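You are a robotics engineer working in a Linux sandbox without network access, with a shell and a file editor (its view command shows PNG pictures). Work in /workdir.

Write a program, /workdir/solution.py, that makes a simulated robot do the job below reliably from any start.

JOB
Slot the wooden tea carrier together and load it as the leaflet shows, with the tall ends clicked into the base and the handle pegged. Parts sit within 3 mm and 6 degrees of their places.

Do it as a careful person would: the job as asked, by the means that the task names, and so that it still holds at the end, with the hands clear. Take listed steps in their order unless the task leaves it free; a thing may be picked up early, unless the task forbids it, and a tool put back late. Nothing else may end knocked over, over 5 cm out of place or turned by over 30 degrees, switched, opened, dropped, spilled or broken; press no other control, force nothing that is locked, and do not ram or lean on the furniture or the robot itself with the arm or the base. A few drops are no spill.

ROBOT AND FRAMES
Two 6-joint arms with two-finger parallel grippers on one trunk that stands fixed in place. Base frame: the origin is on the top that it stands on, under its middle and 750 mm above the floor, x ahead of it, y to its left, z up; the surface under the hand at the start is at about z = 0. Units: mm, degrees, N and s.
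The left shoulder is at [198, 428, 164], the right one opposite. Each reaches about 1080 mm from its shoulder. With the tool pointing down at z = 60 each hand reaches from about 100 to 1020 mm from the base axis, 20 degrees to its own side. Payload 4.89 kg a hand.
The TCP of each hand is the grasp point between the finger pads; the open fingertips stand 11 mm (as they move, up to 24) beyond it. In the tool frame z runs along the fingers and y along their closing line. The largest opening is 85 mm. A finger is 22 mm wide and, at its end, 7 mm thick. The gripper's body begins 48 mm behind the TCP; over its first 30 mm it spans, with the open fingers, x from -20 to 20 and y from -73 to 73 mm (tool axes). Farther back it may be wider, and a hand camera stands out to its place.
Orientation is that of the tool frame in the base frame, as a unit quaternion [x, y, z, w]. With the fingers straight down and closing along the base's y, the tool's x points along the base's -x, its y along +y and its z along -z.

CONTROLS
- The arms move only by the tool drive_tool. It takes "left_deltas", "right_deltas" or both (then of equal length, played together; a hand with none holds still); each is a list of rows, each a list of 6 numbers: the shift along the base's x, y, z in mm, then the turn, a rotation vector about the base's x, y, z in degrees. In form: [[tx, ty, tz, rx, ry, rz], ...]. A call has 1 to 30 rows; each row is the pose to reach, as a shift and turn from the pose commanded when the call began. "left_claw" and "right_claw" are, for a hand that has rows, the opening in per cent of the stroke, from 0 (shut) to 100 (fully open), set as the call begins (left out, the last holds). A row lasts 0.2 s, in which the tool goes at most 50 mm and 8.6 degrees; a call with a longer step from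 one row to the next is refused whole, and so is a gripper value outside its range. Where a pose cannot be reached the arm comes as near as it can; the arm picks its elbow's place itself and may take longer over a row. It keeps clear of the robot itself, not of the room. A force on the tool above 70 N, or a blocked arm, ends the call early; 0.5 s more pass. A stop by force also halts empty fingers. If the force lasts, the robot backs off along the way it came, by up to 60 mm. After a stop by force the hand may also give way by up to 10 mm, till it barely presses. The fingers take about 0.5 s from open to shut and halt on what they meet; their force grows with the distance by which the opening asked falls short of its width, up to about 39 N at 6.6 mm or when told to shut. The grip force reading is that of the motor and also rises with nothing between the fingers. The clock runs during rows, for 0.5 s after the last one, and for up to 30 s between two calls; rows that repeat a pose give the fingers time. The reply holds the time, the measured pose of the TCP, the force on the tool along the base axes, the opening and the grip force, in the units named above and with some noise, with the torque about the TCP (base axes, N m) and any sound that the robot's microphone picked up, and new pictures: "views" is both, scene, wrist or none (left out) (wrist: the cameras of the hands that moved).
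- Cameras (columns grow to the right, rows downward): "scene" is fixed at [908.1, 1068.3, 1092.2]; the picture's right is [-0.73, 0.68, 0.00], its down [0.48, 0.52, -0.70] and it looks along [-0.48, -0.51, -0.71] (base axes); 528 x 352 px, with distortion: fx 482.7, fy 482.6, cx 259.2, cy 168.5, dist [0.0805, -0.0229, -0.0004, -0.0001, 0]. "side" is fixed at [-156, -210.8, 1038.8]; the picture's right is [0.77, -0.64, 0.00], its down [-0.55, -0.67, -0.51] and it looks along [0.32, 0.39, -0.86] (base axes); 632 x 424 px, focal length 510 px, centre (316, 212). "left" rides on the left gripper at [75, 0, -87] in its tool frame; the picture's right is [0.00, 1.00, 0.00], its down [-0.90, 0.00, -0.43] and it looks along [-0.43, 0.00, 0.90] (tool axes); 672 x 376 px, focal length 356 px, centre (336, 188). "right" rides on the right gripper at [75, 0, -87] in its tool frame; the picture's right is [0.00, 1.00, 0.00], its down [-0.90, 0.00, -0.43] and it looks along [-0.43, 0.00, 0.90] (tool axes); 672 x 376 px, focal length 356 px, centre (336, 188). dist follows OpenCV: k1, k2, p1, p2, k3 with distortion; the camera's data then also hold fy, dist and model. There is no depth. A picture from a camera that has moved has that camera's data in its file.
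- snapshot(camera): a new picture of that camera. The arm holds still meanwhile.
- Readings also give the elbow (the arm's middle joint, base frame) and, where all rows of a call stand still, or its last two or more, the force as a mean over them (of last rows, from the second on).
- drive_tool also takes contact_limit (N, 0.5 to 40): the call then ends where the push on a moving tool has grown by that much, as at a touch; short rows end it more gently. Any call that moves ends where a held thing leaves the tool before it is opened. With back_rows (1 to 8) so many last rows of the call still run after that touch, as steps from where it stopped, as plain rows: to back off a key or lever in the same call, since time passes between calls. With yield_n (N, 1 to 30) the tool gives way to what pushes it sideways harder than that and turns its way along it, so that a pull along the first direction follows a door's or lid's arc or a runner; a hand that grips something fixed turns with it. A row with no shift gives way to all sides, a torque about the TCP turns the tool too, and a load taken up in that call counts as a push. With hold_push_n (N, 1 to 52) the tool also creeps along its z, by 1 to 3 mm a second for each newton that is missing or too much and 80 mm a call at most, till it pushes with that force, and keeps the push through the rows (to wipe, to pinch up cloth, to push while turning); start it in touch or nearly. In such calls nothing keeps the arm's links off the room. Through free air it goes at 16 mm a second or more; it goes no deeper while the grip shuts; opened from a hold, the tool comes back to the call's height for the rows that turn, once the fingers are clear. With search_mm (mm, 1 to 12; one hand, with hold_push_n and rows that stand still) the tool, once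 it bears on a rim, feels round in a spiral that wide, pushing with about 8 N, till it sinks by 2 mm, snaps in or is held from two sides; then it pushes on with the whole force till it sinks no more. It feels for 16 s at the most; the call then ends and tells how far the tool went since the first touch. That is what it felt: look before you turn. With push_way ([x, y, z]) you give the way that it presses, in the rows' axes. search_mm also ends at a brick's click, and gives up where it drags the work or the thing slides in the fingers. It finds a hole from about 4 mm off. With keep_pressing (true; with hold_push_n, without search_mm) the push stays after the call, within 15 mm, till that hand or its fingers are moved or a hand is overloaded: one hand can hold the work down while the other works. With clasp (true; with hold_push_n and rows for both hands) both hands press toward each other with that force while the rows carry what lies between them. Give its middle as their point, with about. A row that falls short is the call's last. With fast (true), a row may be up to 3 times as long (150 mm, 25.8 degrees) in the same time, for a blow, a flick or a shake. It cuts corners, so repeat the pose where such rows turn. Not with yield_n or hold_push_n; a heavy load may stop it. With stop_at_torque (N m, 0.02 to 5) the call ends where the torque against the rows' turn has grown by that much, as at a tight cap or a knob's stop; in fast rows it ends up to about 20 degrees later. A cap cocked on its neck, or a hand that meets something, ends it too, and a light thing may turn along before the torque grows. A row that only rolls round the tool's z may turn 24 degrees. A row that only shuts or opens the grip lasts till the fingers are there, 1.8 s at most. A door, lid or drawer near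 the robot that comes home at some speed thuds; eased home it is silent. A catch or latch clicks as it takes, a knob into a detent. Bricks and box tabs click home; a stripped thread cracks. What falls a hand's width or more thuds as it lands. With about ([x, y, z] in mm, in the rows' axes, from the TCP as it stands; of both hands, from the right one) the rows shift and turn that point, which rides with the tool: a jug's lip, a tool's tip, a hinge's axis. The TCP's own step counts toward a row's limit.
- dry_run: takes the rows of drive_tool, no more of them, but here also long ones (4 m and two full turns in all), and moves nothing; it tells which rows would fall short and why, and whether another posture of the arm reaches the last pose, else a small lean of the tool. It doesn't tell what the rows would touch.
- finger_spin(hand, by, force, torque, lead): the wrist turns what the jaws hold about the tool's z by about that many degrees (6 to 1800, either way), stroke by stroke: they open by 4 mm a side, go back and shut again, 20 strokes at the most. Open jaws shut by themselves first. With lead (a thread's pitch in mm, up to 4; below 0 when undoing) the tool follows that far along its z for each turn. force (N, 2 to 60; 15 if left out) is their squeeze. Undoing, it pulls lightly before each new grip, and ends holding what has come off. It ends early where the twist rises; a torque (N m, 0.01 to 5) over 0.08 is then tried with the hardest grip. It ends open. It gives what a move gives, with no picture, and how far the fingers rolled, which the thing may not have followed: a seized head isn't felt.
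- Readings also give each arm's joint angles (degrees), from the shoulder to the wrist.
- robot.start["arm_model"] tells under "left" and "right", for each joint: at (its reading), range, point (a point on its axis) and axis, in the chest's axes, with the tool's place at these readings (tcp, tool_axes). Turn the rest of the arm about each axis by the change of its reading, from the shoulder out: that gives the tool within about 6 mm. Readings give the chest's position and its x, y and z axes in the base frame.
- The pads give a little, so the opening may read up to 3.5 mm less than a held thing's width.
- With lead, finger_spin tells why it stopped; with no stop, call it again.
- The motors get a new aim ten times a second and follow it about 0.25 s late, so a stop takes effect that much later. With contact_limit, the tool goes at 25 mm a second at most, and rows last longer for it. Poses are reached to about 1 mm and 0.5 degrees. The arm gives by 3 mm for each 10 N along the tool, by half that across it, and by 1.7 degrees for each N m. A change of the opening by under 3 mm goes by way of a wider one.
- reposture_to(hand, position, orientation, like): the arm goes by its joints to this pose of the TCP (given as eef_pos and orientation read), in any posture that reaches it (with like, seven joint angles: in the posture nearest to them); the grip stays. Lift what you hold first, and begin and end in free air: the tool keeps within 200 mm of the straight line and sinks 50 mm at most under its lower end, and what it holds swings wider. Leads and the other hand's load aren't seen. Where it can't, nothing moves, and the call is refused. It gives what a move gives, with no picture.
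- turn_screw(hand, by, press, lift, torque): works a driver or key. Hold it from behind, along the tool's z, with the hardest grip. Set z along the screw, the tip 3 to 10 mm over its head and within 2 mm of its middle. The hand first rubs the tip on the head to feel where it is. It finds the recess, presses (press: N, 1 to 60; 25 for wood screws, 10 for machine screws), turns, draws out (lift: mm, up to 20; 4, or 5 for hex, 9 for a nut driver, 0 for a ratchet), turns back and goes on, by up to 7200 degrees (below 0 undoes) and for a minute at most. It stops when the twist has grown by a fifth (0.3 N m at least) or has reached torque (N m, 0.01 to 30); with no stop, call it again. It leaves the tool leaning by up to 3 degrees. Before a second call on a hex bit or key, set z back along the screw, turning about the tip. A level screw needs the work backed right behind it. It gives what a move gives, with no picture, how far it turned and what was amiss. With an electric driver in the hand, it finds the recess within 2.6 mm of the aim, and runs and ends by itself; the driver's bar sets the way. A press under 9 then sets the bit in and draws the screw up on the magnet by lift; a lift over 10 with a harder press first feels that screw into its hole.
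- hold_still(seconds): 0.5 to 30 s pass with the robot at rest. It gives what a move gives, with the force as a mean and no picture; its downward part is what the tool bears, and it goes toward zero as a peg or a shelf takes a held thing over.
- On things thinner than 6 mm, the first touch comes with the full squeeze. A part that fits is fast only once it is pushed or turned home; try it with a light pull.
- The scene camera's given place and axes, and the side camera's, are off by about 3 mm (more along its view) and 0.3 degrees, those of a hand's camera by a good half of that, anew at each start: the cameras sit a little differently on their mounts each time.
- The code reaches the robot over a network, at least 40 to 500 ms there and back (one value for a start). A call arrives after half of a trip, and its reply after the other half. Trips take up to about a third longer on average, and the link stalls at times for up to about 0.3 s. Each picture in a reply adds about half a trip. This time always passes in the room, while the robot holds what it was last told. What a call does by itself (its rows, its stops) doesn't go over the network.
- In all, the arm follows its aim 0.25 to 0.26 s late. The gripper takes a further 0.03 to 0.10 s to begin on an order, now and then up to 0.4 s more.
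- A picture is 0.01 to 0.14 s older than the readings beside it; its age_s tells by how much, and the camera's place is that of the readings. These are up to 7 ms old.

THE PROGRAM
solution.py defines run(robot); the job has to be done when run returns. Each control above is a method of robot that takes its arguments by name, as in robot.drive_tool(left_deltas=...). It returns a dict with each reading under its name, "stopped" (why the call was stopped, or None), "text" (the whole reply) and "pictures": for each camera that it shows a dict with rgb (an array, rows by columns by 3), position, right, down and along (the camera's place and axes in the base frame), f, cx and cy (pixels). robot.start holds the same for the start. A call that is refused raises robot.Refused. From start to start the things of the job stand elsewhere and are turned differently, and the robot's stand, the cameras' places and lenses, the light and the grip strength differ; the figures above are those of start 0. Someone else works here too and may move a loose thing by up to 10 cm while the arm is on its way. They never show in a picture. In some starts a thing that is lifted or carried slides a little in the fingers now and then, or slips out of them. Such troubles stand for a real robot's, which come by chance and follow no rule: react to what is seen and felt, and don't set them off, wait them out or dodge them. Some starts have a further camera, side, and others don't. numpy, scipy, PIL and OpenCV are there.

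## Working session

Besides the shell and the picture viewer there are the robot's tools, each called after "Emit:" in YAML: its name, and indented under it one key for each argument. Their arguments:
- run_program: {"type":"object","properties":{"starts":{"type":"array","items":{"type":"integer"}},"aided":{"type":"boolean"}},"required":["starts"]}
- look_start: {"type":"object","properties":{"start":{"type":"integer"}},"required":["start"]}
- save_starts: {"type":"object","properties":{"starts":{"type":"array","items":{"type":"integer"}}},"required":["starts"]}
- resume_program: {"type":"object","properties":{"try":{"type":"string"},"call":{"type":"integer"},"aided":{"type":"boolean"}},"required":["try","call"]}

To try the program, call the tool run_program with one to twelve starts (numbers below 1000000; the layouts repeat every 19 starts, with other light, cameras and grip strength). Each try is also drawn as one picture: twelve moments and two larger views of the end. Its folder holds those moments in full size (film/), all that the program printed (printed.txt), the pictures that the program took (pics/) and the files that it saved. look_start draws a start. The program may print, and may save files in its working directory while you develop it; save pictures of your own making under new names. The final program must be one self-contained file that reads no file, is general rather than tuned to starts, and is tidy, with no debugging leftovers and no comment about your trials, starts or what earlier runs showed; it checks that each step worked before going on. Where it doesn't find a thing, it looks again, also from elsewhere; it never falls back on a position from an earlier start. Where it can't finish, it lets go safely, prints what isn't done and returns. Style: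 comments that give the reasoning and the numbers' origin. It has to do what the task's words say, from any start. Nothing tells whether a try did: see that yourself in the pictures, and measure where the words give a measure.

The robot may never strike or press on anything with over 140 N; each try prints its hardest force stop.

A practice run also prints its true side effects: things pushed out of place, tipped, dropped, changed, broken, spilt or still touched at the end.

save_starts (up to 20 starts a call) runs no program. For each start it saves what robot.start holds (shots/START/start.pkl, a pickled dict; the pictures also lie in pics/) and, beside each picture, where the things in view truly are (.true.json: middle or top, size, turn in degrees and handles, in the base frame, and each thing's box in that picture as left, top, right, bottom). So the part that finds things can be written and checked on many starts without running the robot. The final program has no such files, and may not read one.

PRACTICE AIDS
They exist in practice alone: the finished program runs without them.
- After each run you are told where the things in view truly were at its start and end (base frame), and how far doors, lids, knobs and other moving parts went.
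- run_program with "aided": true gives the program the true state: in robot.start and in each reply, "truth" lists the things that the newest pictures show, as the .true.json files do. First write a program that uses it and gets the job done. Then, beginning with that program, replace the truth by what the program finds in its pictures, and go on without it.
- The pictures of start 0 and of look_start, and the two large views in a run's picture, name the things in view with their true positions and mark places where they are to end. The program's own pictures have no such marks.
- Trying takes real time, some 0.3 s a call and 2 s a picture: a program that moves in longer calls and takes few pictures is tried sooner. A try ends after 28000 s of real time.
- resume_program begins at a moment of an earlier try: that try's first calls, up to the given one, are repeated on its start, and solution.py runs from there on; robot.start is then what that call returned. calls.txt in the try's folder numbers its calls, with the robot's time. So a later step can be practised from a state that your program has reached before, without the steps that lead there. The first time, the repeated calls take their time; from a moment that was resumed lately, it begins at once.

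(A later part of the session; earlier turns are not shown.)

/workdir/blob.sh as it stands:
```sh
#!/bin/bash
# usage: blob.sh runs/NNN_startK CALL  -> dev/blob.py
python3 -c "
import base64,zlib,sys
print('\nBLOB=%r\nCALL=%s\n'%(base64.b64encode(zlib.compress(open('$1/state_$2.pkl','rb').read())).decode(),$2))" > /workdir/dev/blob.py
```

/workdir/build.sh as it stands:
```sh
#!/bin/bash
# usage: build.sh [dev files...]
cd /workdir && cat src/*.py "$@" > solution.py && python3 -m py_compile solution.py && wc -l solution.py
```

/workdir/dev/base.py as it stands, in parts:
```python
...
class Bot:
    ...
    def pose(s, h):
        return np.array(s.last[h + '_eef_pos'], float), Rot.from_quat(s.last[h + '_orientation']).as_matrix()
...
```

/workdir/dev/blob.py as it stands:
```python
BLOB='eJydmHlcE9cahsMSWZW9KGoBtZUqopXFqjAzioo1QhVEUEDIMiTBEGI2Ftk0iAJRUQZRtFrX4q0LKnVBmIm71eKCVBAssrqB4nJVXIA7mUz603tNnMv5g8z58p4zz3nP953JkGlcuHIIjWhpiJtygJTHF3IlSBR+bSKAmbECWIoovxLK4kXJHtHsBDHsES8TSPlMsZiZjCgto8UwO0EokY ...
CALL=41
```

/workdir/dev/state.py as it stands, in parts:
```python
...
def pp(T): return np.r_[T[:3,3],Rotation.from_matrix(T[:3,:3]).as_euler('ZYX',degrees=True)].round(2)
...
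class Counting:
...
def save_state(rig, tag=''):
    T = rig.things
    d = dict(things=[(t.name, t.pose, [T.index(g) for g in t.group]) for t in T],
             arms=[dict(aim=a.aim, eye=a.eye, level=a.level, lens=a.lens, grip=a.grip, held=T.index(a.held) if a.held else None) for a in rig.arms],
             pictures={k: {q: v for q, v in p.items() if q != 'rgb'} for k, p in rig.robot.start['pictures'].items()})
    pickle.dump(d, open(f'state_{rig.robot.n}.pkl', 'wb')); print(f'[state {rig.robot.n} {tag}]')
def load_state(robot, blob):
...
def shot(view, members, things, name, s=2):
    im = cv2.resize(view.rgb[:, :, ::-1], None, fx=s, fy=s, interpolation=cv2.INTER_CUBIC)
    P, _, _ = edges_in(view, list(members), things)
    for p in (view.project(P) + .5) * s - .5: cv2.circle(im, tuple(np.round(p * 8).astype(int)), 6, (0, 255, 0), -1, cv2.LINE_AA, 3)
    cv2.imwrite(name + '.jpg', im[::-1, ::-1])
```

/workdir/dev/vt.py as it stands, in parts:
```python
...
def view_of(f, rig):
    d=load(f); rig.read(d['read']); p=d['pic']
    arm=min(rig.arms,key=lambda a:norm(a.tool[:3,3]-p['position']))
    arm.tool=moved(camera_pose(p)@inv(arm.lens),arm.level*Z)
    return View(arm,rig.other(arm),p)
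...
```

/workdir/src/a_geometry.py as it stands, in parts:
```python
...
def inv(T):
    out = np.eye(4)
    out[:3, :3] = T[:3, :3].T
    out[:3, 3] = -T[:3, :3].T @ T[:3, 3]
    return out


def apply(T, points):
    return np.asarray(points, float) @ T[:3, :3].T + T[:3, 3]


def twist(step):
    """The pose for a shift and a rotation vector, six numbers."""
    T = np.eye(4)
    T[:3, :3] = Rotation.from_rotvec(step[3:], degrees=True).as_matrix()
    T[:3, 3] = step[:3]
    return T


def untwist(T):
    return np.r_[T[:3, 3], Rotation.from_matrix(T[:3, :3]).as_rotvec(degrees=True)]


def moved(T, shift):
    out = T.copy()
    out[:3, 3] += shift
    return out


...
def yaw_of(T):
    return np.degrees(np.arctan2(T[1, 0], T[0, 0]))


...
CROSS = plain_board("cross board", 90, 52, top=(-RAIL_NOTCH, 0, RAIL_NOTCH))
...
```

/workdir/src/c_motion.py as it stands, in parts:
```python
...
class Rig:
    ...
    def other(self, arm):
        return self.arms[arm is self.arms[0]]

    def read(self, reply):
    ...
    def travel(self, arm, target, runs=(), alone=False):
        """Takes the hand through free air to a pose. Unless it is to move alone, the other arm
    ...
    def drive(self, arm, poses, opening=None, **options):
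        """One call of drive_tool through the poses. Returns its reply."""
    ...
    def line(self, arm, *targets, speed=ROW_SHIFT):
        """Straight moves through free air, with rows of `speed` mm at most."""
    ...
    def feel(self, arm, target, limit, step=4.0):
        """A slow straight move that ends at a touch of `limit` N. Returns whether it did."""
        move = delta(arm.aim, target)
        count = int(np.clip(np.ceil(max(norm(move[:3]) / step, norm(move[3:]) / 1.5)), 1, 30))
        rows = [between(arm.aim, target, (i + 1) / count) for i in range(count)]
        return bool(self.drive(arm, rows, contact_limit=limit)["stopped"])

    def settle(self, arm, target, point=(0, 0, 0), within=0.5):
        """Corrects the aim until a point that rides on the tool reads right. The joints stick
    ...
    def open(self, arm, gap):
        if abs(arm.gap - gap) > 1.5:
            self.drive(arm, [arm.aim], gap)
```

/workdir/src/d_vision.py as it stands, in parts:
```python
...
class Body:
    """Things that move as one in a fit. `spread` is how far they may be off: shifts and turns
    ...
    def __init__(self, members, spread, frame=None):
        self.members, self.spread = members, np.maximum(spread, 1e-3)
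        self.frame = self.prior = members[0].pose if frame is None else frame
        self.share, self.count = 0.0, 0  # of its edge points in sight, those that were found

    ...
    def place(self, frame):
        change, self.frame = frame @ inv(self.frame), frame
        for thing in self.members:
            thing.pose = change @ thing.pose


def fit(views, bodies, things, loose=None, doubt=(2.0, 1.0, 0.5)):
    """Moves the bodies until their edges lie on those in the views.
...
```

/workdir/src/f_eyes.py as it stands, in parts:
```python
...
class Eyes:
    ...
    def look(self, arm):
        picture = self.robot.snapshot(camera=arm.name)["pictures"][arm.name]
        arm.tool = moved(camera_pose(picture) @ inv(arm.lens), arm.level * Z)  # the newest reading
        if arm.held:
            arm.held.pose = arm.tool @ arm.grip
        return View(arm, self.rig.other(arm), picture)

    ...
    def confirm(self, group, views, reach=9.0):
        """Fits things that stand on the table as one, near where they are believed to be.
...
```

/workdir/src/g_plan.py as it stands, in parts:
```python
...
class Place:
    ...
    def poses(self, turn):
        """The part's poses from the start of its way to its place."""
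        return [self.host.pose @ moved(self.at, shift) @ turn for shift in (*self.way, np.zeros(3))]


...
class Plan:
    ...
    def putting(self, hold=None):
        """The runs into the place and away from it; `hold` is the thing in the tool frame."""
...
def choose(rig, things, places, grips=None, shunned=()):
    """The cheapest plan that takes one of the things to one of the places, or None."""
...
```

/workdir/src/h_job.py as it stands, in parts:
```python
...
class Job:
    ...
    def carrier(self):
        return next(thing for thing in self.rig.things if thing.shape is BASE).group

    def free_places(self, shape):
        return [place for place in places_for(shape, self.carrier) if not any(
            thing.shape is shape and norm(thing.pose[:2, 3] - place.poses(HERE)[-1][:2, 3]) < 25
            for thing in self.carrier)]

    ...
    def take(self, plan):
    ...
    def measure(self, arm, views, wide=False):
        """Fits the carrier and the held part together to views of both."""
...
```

View /workdir/v/sv.png

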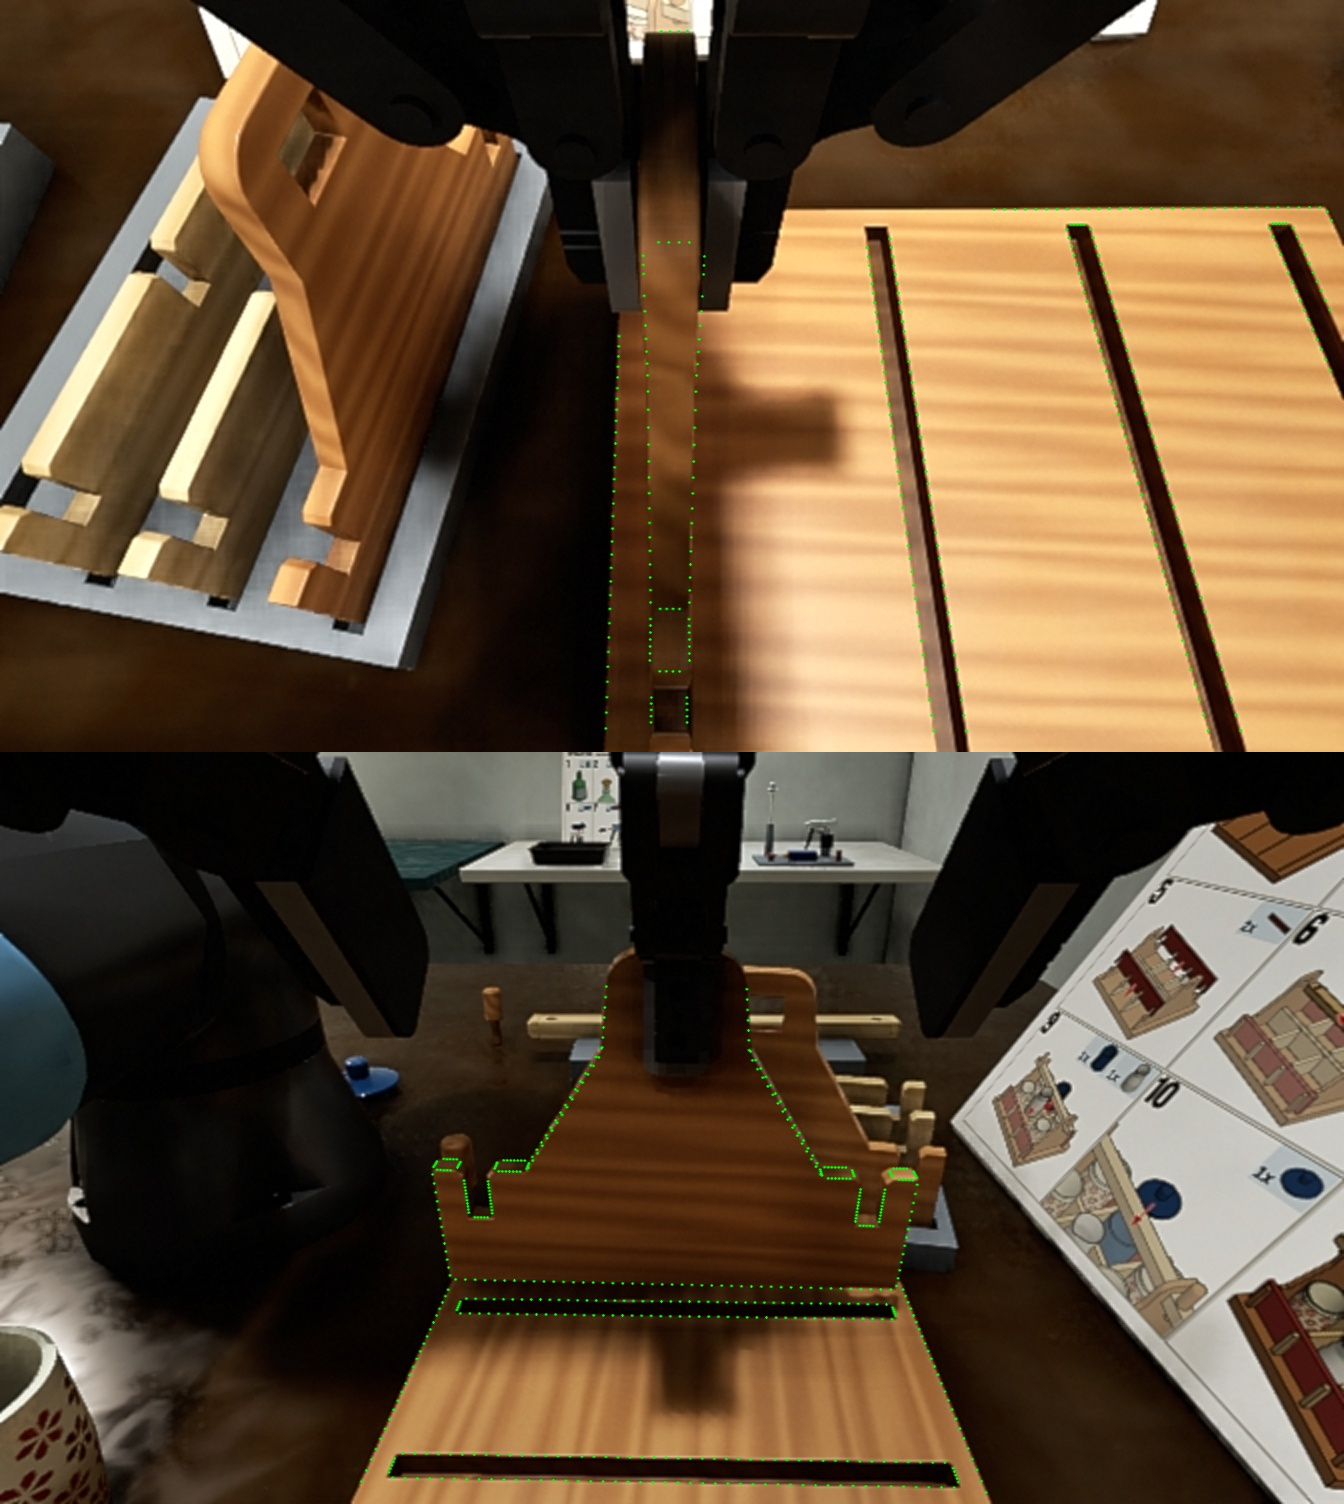

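```bash
cd /workdir; ./blob.sh runs/012_start0 59; tail -3 runs/012_start0/calls.txt
cat > dev/x2.py <<'EOF'

def run(robot):
    robot = Counting(robot, CALL); rig = load_state(robot, BLOB); job = Job(rig); eyes = job.eyes
    arm = next(a for a in rig.arms if a.held); base = job.carrier[0]
    at = pose(114, 0, 8, 270)
    def rel(): return pp(inv(base.pose @ at) @ arm.held.pose)
    for off in (pose(y=1), pose(y=-1.2), pose(y=2), pose(x=1.2), pose(x=-2.2), pose(yaw=.8), pose(yaw=-1.5), pose(y=-3)):
        b = Body([base], [4, 4, .01, .01, .01, 2]); fit([eyes.look(arm)], [b], rig.things, None, (3, 2, 1, .5))
        tool = base.pose @ at @ off @ inv(arm.grip)
        rig.line(arm, moved(tool, 13 * Z)); rig.settle(arm, moved(tool, 13 * Z), apply(arm.grip, (0, 0, 0)), .3)
        r0 = rel(); s = rig.feel(arm, moved(arm.aim, -7 * Z), 6, 2)
        print(pp(off)[[0, 1, 3]], r0, '->', s, rel(), arm.force, arm.torque, robot.last.get('heard'))
        rig.line(arm, moved(arm.aim, 14 * Z), speed=8)
    print([k for k in robot.last])
    b = Body([base], [4, 4, .01, .01, .01, 2]); fit([eyes.look(arm)], [b], rig.things, None, (3, 2, 1, .5))
    tool = base.pose @ at @ inv(arm.grip)
    rig.line(arm, moved(tool, 13 * Z)); rig.settle(arm, moved(tool, 13 * Z), apply(arm.grip, (0, 0, 0)), .3)
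    rig.feel(arm, moved(arm.aim, -6 * Z), 6, 2)
    for k in range(11):
        rig.drive(arm, [moved(arm.aim, -1 * Z)] * 2); print(rel(), arm.force, robot.last.get('heard'))
    for k in range(4):
        rig.drive(arm, [moved(arm.aim, 2.5 * Z)] * 3); print('up', rel(), arm.force, robot.last.get('heard'))
EOF
./build.sh dev/state.py dev/blob.py dev/x2.py
```

```text
61 135.1 s drive_tool
62 136.2 s drive_tool
63 138.8 s drive_tool
1882 solution.py
```

Emit:
resume_program:
  try: "012_start0"
  call: 59
  aided: true

```text
start 0: the program crashed; ended at 198 s after 51 calls; force stops 0; side effects: carrier rack short tipped; carrier base on the floor; carrier rack short on the floor; carrier cross on the floor; carrier end on the floor; carrier cross on the floor; picture: runs/013_start0/film.png
truly, at the start (base frame, mm): grooved base middle [302.0, 192.0, 9.0], turned -91.0 degrees; cross board middle [357.0, 466.0, 31.0], turned -101.0 degrees; cross board middle [350.0, 427.0, 31.0], turned -101.0 degrees; centre board middle [400.0, -144.0, 26.0], turned -91.0 degrees; side rail middle [440.0, -145.0, 26.0], turned -91.0 degrees; side rail middle [480.0, -146.0, 26.0], turned -91.0 degrees; handle bar middle [335.0, 623.0, 31.0], turned 0.0 degrees; locking peg middle [192.0, 395.0, 25.0], turned 162.0 degrees; locking peg middle [148.0, 664.0, 25.0], turned -89.0 degrees; flowered tea cup middle [62.0, 114.0, 34.0], turned 114.0 degrees; flowered tea cup middle [150.0, -116.0, 34.0], turned 163.0 degrees; flowered tea cup middle [103.0, 213.0, 34.0], turned 177.0 degrees; flowered tea cup middle [290.0, -8.0, 34.0], turned 3.0 degrees; steel creamer middle [177.0, -272.0, 37.0], turned -113.0 degrees; blue sugar pot middle [311.0, -220.0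, 29.0], turned 146.0 degrees; blue pot lid middle [70.0, 561.0, 14.0], turned -144.0 degrees
truly, at the end (base frame, mm): grooved base middle [380.0, 1208.0, -710.0], turned -119.0 degrees; cross board middle [466.0, 1135.0, -742.0], turned 88.0 degrees; cross board middle [444.0, 1188.0, -746.0], turned -94.0 degrees; centre board middle [400.0, -144.0, 26.0], turned -91.0 degrees; side rail middle [440.0, -145.0, 26.0], turned -91.0 degrees; side rail middle [480.0, -146.0, 26.0], turned -91.0 degrees; handle bar middle [436.0, 1295.0, -743.0], turned -9.0 degrees; locking peg middle [192.0, 395.0, 25.0], turned 162.0 degrees; locking peg middle [148.0, 664.0, 25.0], turned -89.0 degrees; flowered tea cup middle [62.0, 114.0, 34.0], turned 114.0 degrees; flowered tea cup middle [150.0, -116.0, 34.0], turned 163.0 degrees; flowered tea cup middle [103.0, 213.0, 34.0], turned 177.0 degrees; flowered tea cup middle [290.0, -8.0, 34.0], turned 3.0 degrees; steel creamer middle [177.0, -272.0, 37.0], turned -113.0 degrees; blue sugar pot middle [311.0, -220.0, 29.0], turned 146.0 degrees; blue pot lid middle [70.0, 561.0, 14.0], turned -144.0 degrees
[0. 1. 0.] [ 0.6   1.44 13.9  -0.3  -0.22  0.08] -> True [ 0.62  1.01  9.3  -0.18  0.01 -0.04] [-1.3  1.   0.2] [-0.04  0.    0.01] None
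[ 0.  -1.2  0. ] [ 0.75 -1.4  13.3  -0.19  0.01  0.08] -> True [ 0.85 -1.39 10.   -0.19  0.01  0.08] [-0.2  0.1  1.1] [0.   0.02 0.01] None
[0. 2. 0.] [ 0.    1.85 13.4  -0.2   0.01  0.08] -> True [-0.51  2.55 10.   -0.2   0.01  0.08] [-1.   0.   1.1] [ 0.03 -0.03  0.01] None
[1.2 0.  0. ] [ 1.6  -1.25 13.29 -0.23 -0.34 -0.26] -> True [ 2.78 -0.33  9.59 -0.23 -0.34 -0.26] [ 0.6  0.6 -0.2] [ 0.07  0.   -0.06] None
[-2.2  0.   0. ] [-2.4   0.17 12.9  -0.21  0.12  0.07] -> True [-2.15  0.55  9.2   0.13  0.24 -0.04] [-0.2  0.4 -0.8] [ 0.02  0.02 -0.02] None
[0.  0.  0.8] [-0.06 -0.08 13.18  1.07  0.13 -0.04] -> True [-0.05 -0.98 10.08  1.07  0.13 -0.04] [0.9 0.1 1. ] [0.04 0.   0.01] None
[ 0.   0.  -1.5] [-1.16 -0.83  1.34 -1.42  0.   -0.04] -> False [-3.13  0.03 -4.66 -1.76  0.    0.07] [ 4.8 -6.4 35.3] [-0.68 -0.01  0.68] None
Traceback (most recent call last):
  File "solution.py", line 1870, in run
    rig.line(arm, moved(tool, 13 * Z)); rig.settle(arm, moved(tool, 13 * Z), apply(arm.grip, (0, 0, 0)), .3)
    ~~~~~~~~^^^^^^^^^^^^^^^^^^^^^^^^^^
  File "solution.py", line 857, in line
    self.drive_all(arm, poses)
    ~~~~~~~~~~~~~~^^^^^^^^^^^^
  File "solution.py", line 834, in drive_all
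    raise NoWay(f"the {arm.name} hand fell short of {part[-1][:3, 3].round()}")
<run_path>.NoWay: the left hand fell short of [ 436. 1416.   66.]
```

```bash
cd /workdir; python3 - <<'EOF'
s=open('src/d_vision.py').read()
s=s.replace('''        self.frame = self.prior = members[0].pose if frame is None else frame
''','''        # Rebuilt from six numbers, since rounding errors in a rotation would grow from fit to fit.
        self.frame = self.prior = twist(untwist(members[0].pose if frame is None else frame))
        self.offsets = [twist(untwist(inv(self.frame) @ thing.pose)) for thing in members]
''')
s=s.replace('''        change, self.frame = frame @ inv(self.frame), frame
        for thing in self.members:
            thing.pose = change @ thing.pose
''','''        self.frame = frame
        for thing, offset in zip(self.members, self.offsets):
            thing.pose = frame @ offset
''')
open('src/d_vision.py','w').write(s)
EOF
cat > dev/x2.py <<'EOF'

def heard(r): return [l for l in r['text'].split('\n') if l.startswith('heard')]
def run(robot):
    robot = Counting(robot, CALL); rig = load_state(robot, BLOB); job = Job(rig); eyes = job.eyes
    arm = next(a for a in rig.arms if a.held); base = job.carrier[0]
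    at = pose(114, 0, 8, 270)
    def rel(): return pp(inv(base.pose @ at) @ arm.held.pose)
    tool = base.pose @ at @ inv(arm.grip)
    for k in range(6):
        rig.line(arm, moved(tool, 13 * Z)); rig.settle(arm, moved(tool, 13 * Z), apply(arm.grip, (0, 0, 0)), .3)
        s = rig.feel(arm, moved(arm.aim, -7 * Z), 6, 2); print(s, rel())
        if not s: break
    for k in range(9):
        rig.drive(arm, [moved(arm.aim, -1 * Z)] * 2); print(rel(), arm.force, heard(robot.last))
    print([k for k in robot.last if 'left' not in k and 'right' not in k])
    for k in range(3):
        rig.drive(arm, [moved(arm.aim, 2.5 * Z)] * 3); print('up', rel(), arm.force, heard(robot.last))
    rig.feel(arm, moved(arm.aim, -8 * Z), 6, 2)
    rig.open(arm, 16); t = arm.held; arm.held = None; t.pose = base.pose @ at; job.carrier.append(t); t.group = job.carrier
    rig.line(arm, moved(arm.aim, 60 * Z))
    plan = choose(rig, [t for t in rig.things if t.shape is CROSS], job.free_places(CROSS))
    arm = plan.arm
    job.take(plan)
    runs = plan.putting(arm.grip)
    rig.travel(arm, runs[0].poses[0], runs)
    print(eyes.confirm(job.carrier, [eyes.look(arm)]), pp(job.carrier[0].pose))
    runs = plan.putting(arm.grip)
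    rig.line(arm, moved(runs[0].poses[-1], 22 * Z))
    own = eyes.look(arm)
    P = apply(arm.held.pose, [(x, 0, z) for x in (-90, 0, 90) for z in (0, 52)])
    obs = eyes.view_of([rig.other(arm)], P, (280, 340, 400), (35, 45, 55), yaw_of(arm.held.pose) + np.array([90, -90]), [arm.held], runs)
    job.measure(arm, [own, obs])
    shot(own, job.carrier + [arm.held], rig.things, 'own'); shot(obs, job.carrier + [arm.held], rig.things, 'obs')
    print('place', pp(plan.place.at), pp(plan.turn_out), arm.name, pp(arm.grip))
    save_state(rig)
EOF
./build.sh dev/state.py dev/blob.py dev/x2.py
```

```text
1897 solution.py
```

Emit:
resume_program:
  try: "012_start0"
  call: 59
  aided: true

```text
start 0: the program ran to its end; ended at 192 s after 39 calls; force stops 0; side effects: carrier cross is still touched; picture: runs/014_start0/film.png
truly, at the start (base frame, mm): grooved base middle [302.0, 192.0, 9.0], turned -91.0 degrees; cross board middle [357.0, 466.0, 31.0], turned -101.0 degrees; cross board middle [350.0, 427.0, 31.0], turned -101.0 degrees; centre board middle [400.0, -144.0, 26.0], turned -91.0 degrees; side rail middle [440.0, -145.0, 26.0], turned -91.0 degrees; side rail middle [480.0, -146.0, 26.0], turned -91.0 degrees; handle bar middle [335.0, 623.0, 31.0], turned 0.0 degrees; locking peg middle [192.0, 395.0, 25.0], turned 162.0 degrees; locking peg middle [148.0, 664.0, 25.0], turned -89.0 degrees; flowered tea cup middle [62.0, 114.0, 34.0], turned 114.0 degrees; flowered tea cup middle [150.0, -116.0, 34.0], turned 163.0 degrees; flowered tea cup middle [103.0, 213.0, 34.0], turned 177.0 degrees; flowered tea cup middle [290.0, -8.0, 34.0], turned 3.0 degrees; steel creamer middle [177.0, -272.0, 37.0], turned -113.0 degrees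; blue sugar pot middle [311.0, -220.0, 29.0], turned 146.0 degrees; blue pot lid middle [70.0, 561.0, 14.0], turned -144.0 degrees
truly, at the end (base frame, mm): grooved base middle [302.0, 193.0, 9.0], turned -91.0 degrees; cross board middle [301.0, 156.0, 54.0], turned -91.0 degrees; cross board middle [350.0, 427.0, 31.0], turned -101.0 degrees; centre board middle [400.0, -144.0, 26.0], turned -91.0 degrees; side rail middle [440.0, -145.0, 26.0], turned -91.0 degrees; side rail middle [480.0, -146.0, 26.0], turned -91.0 degrees; handle bar middle [335.0, 623.0, 31.0], turned 0.0 degrees; locking peg middle [192.0, 395.0, 25.0], turned 162.0 degrees; locking peg middle [148.0, 664.0, 25.0], turned -89.0 degrees; flowered tea cup middle [62.0, 114.0, 34.0], turned 114.0 degrees; flowered tea cup middle [150.0, -116.0, 34.0], turned 163.0 degrees; flowered tea cup middle [103.0, 213.0, 34.0], turned 177.0 degrees; flowered tea cup middle [290.0, -8.0, 34.0], turned 3.0 degrees; steel creamer middle [177.0, -272.0, 37.0], turned -113.0 degrees; blue sugar pot middle [311.0, -220.0, 29.0], turned 146.0 degrees; blue pot lid middle [70.0, 561.0, 14.0], turned -144.0 degrees
False [-0.12  0.5   6.5  -0.34 -0.22  0.08]
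[ 0.09  0.41  5.2  -0.34 -0.22  0.08] [ 0.4  0.  -0.9] []
[-0.32  0.6   4.8  -0.23 -0.22  0.08] [-0.7 -0.9 -2.1] []
[-0.62  0.6   3.5  -0.23 -0.22  0.08] [-0.2  0.  -0.8] []
[-0.42  0.5   3.1  -0.23 -0.22  0.08] [-0.3 -0.2 -0.6] []
[-0.31  0.21  1.5  -0.34 -0.22  0.08] [ 1.2 -0.3 -0.6] []
[-0.02  0.31  1.4  -0.23 -0.22  0.08] [ 0.  -0.8  0.6] []
[ 0.08  0.31  1.2  -0.23 -0.22  0.08] [-1.1  0.3  2.3] []
[-0.5   0.89  0.2  -0.23  0.01  0.31] [-3.3 -1.1  6. ] ['heard: snap']
[-0.11  1.39  0.21 -0.23  0.01  0.31] [ 0.6 -3.4  1.7] []
['stopped', 'text', 'time_s', 'chest position', 'chest axes', 'truth', 'pictures']
up [-0.21  1.49  0.31 -0.23  0.01  0.31] [-1.7  1.5  2.7] []
up [ 0.09  1.43  0.81 -0.23  0.01  0.42] [ 0.3 -0.6 -6. ] []
up [-0.32  2.77  3.52 -0.23  0.02  0.88] [ 0.1 -0.2 -5.1] []
hold off [-0.19  0.26  0.25  0.16  0.14  0.05] 8.0
True [302.25 194.19  -0.28  89.08   0.08  -0.04]
carrier [301.71 193.9   -0.14  89.06  -0.02  -0.06] 0.952 part [-0.15  0.61  2.89 -0.15  0.16  0.18] 0.9423076923076923 [0.09 0.07 0.13 0.12 0.12 0.07] 0.7117808481280723
place [-38.   0.   8.  90.   0.   0.] [  0.   0.   0. 180.   0.   0.] left [   0.16    0.73   46.64 -179.82   -0.29 -179.85]
[state 98 ]
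```

```bash
cd /workdir; ./blob.sh runs/014_start0 98
cat > dev/x3.py <<'EOF'

def said(r): return [l[:150] for l in r['text'].split('\n') if not l.startswith(('left', 'right', 'chest', 'time'))]
def run(robot):
    robot = Counting(robot, CALL); rig = load_state(robot, BLOB); job = Job(rig); eyes = job.eyes
    arm = next(a for a in rig.arms if a.held); base = job.carrier[0]
    at = pose(-38, 0, 8, 270)
    def rel(): return pp(inv(base.pose @ at) @ arm.held.pose)
    for mode in 'AB':
      for off in (pose(1.2, 1.3), pose(-1.5, -1.2, yaw=.6), pose(0, 2, yaw=-.8), pose(2, -2, yaw=.4)):
        old = base.pose
        b = Body(job.carrier, [4, 4, .01, .01, .01, 2]); fit([eyes.look(arm)], [b], rig.things, None, (3, 2, 1, .5))
        print('base moved', pp(inv(old) @ base.pose)[[0, 1, 3]])
        target = base.pose @ at @ off
        t0 = robot.last.get('time_s')
        if mode == 'A':
            tool = target @ inv(arm.grip)
            rig.line(arm, moved(tool, 13 * Z)); rig.settle(arm, moved(tool, 13 * Z), apply(arm.grip, (0, 0, 0)), .3)
            s = rig.feel(arm, moved(arm.aim, -7 * Z), 5, 2); r0 = rel(); t0 = robot.last['time_s']
            r = rig.drive(arm, [arm.aim] * 2, hold_push_n=8, search_mm=4)
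            print('A', r0, rel(), round(r['time_s'] - t0, 1), said(r))
        else:
            # the corner at +x dips first, 4 mm inside the groove's end
            tilted = target @ pose(90 - 4) @ pose(pitch=3) @ pose(-90)
            tool = tilted @ inv(arm.grip)
            rig.line(arm, moved(tool, 13 * Z)); rig.settle(arm, moved(tool, 13 * Z), apply(arm.grip, (90, 0, 0)), .3)
            s = rig.feel(arm, moved(arm.aim, -6 * Z), 4, 2)
            def corner(): return apply(inv(base.pose @ at) @ arm.held.pose, (90, 0, 0))
            c0 = corner(); t0 = robot.last['time_s']
            side = target[:3, 1]
            r = rig.drive(arm, [moved(arm.aim, y * side) for y in (0, 0, 1, 2, 3, 2, 1, 0, -1, -2, -3, -2, -1, 0, 0)], hold_push_n=4, push_way=[0, 0, -1])
            print('B', s, c0, corner(), rel(), round(r['time_s'] - t0, 1), arm.force, said(r))
        rig.line(arm, moved(arm.aim, 20 * Z), speed=8)
        rig.line(arm, moved(base.pose @ at @ inv(arm.grip), 22 * Z))
EOF
./build.sh dev/state.py dev/blob.py dev/x3.py
```

```text
1895 solution.py
```

Emit:
resume_program:
  try: "014_start0"
  call: 98
  aided: true

```text
start 0: the program ran to its end; ended at 308 s after 72 calls; force stops 0; side effects: carrier cross is still touched; picture: runs/015_start0/film.png
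truly, at the start (base frame, mm): grooved base middle [302.0, 192.0, 9.0], turned -91.0 degrees; cross board middle [357.0, 466.0, 31.0], turned -101.0 degrees; cross board middle [350.0, 427.0, 31.0], turned -101.0 degrees; centre board middle [400.0, -144.0, 26.0], turned -91.0 degrees; side rail middle [440.0, -145.0, 26.0], turned -91.0 degrees; side rail middle [480.0, -146.0, 26.0], turned -91.0 degrees; handle bar middle [335.0, 623.0, 31.0], turned 0.0 degrees; locking peg middle [192.0, 395.0, 25.0], turned 162.0 degrees; locking peg middle [148.0, 664.0, 25.0], turned -89.0 degrees; flowered tea cup middle [62.0, 114.0, 34.0], turned 114.0 degrees; flowered tea cup middle [150.0, -116.0, 34.0], turned 163.0 degrees; flowered tea cup middle [103.0, 213.0, 34.0], turned 177.0 degrees; flowered tea cup middle [290.0, -8.0, 34.0], turned 3.0 degrees; steel creamer middle [177.0, -272.0, 37.0], turned -113.0 degrees; blue sugar pot middle [311.0, -220.0, 29.0], turned 146.0 degrees; blue pot lid middle [70.0, 561.0, 14.0], turned -144.0 degrees
truly, at the end (base frame, mm): grooved base middle [302.0, 190.0, 9.0], turned -91.0 degrees; cross board middle [301.0, 156.0, 58.0], turned -91.0 degrees; cross board middle [350.0, 427.0, 31.0], turned -101.0 degrees; centre board middle [400.0, -144.0, 26.0], turned -91.0 degrees; side rail middle [440.0, -145.0, 26.0], turned -91.0 degrees; side rail middle [480.0, -146.0, 26.0], turned -91.0 degrees; handle bar middle [335.0, 623.0, 31.0], turned 0.0 degrees; locking peg middle [192.0, 395.0, 25.0], turned 162.0 degrees; locking peg middle [148.0, 664.0, 25.0], turned -89.0 degrees; flowered tea cup middle [62.0, 114.0, 34.0], turned 114.0 degrees; flowered tea cup middle [150.0, -116.0, 34.0], turned 163.0 degrees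; flowered tea cup middle [103.0, 213.0, 34.0], turned 177.0 degrees; flowered tea cup middle [290.0, -8.0, 34.0], turned 3.0 degrees; steel creamer middle [177.0, -272.0, 37.0], turned -113.0 degrees; blue sugar pot middle [311.0, -220.0, 29.0], turned 146.0 degrees; blue pot lid middle [70.0, 561.0, 14.0], turned -144.0 degrees
base moved [ 0.06 -0.01  0.05]
A [ 1.4   1.01  6.51  0.14  0.01 -0.1 ] [-0.09  0.37 -3.28 -0.09  0.24  0.13] 4.6 ['the left tool went since the first touch: [-1.3, -0.3, -9.4]', 'stopped in row 2 (left hand): it sank and bears again, or is held from two sides; the commanded pose is now the measured one']
base moved [ 0.28 -0.29 -0.03]
A [-1.84 -0.96  6.92  0.4   0.01  0.48] [-0.15 -0.91 -3.49 -0.4  -0.1   0.13] 6.0 ['the left tool went since the first touch: [1.5, 0.5, -9.7]', 'stopped in row 2 (left hand): it sank and bears again, or is held from two sides; the commanded pose is now the measured one']
base moved [-0.45  0.64 -0.04]
A [ 0.49  2.53  6.61 -0.82 -0.1   0.14] [ 3.46 -0.1   1.46 -0.23 -2.63 -0.41] 6.6 ['the left tool went since the first touch: [0.8, -2.3, -5.1]', 'stopped in row 2 (left hand): it sank and bears again, or is held from two sides; the commanded pose is now the measured one']
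base moved [ 0.28 -0.3   0.01]
A [ 2.24 -2.1   7.5   0.54  0.01  0.02] [ 0.42 -0.62 -3.6  -0.26  0.12 -0.1 ] 5.5 ['the left tool went since the first touch: [-1.9, 1.8, -10.0]', 'stopped in row 2 (left hand): it sank and bears again, or is held from two sides; the commanded pose is now the measured one']
base moved [-0.09 -0.25  0.01]
B False [86.9   0.74  6.02] [86.79  0.44 -2.48] [-3.07  0.35  2.57  0.06  3.22 -0.35] 3.8 [-0.4 -3.5  0.3] []
base moved [ 0.32 -0.1   0.1 ]
B False [83.46 -1.13  6.89] [83.24 -1.62 -4.2 ] [-6.58 -1.93  1.39  0.2   3.56 -0.23] 3.8 [-0.7 -1.4  3.3] []
base moved [-1.99  0.44  0.19]
B False [85.28  0.06  6.67] [85.18 -0.76 -3.38] [-4.68  0.13  1.66 -0.57  3.21 -0.47] 3.9 [ 0.2 -3.2  1.8] []
base moved [ 0.91 -0.11 -0.42]
B False [87.58 -1.28  6.09] [87.48 -2.66 -3.75] [-2.36 -2.78  1.48  0.08  3.33 -0.36] 3.8 [ 0.2 -3.1  2.8] []
```

```bash
cd /workdir; cat $(ls -d runs/* | tail -1)/printed.txt | head -c 2500
```

```text
base moved [ 0.06 -0.01  0.05]
A [ 1.4   1.01  6.51  0.14  0.01 -0.1 ] [-0.09  0.37 -3.28 -0.09  0.24  0.13] 4.6 ['the left tool went since the first touch: [-1.3, -0.3, -9.4]', 'stopped in row 2 (left hand): it sank and bears again, or is held from two sides; the commanded pose is now the measured one']
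base moved [ 0.28 -0.29 -0.03]
A [-1.84 -0.96  6.92  0.4   0.01  0.48] [-0.15 -0.91 -3.49 -0.4  -0.1   0.13] 6.0 ['the left tool went since the first touch: [1.5, 0.5, -9.7]', 'stopped in row 2 (left hand): it sank and bears again, or is held from two sides; the commanded pose is now the measured one']
base moved [-0.45  0.64 -0.04]
A [ 0.49  2.53  6.61 -0.82 -0.1   0.14] [ 3.46 -0.1   1.46 -0.23 -2.63 -0.41] 6.6 ['the left tool went since the first touch: [0.8, -2.3, -5.1]', 'stopped in row 2 (left hand): it sank and bears again, or is held from two sides; the commanded pose is now the measured one']
base moved [ 0.28 -0.3   0.01]
A [ 2.24 -2.1   7.5   0.54  0.01  0.02] [ 0.42 -0.62 -3.6  -0.26  0.12 -0.1 ] 5.5 ['the left tool went since the first touch: [-1.9, 1.8, -10.0]', 'stopped in row 2 (left hand): it sank and bears again, or is held from two sides; the commanded pose is now the measured one']
base moved [-0.09 -0.25  0.01]
B False [86.9   0.74  6.02] [86.79  0.44 -2.48] [-3.07  0.35  2.57  0.06  3.22 -0.35] 3.8 [-0.4 -3.5  0.3] []
base moved [ 0.32 -0.1   0.1 ]
B False [83.46 -1.13  6.89] [83.24 -1.62 -4.2 ] [-6.58 -1.93  1.39  0.2   3.56 -0.23] 3.8 [-0.7 -1.4  3.3] []
base moved [-1.99  0.44  0.19]
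B False [85.28  0.06  6.67] [85.18 -0.76 -3.38] [-4.68  0.13  1.66 -0.57  3.21 -0.47] 3.9 [ 0.2 -3.2  1.8] []
base moved [ 0.91 -0.11 -0.42]
B False [87.58 -1.28  6.09] [87.48 -2.66 -3.75] [-2.36 -2.78  1.48  0.08  3.33 -0.36] 3.8 [ 0.2 -3.1  2.8] []
```

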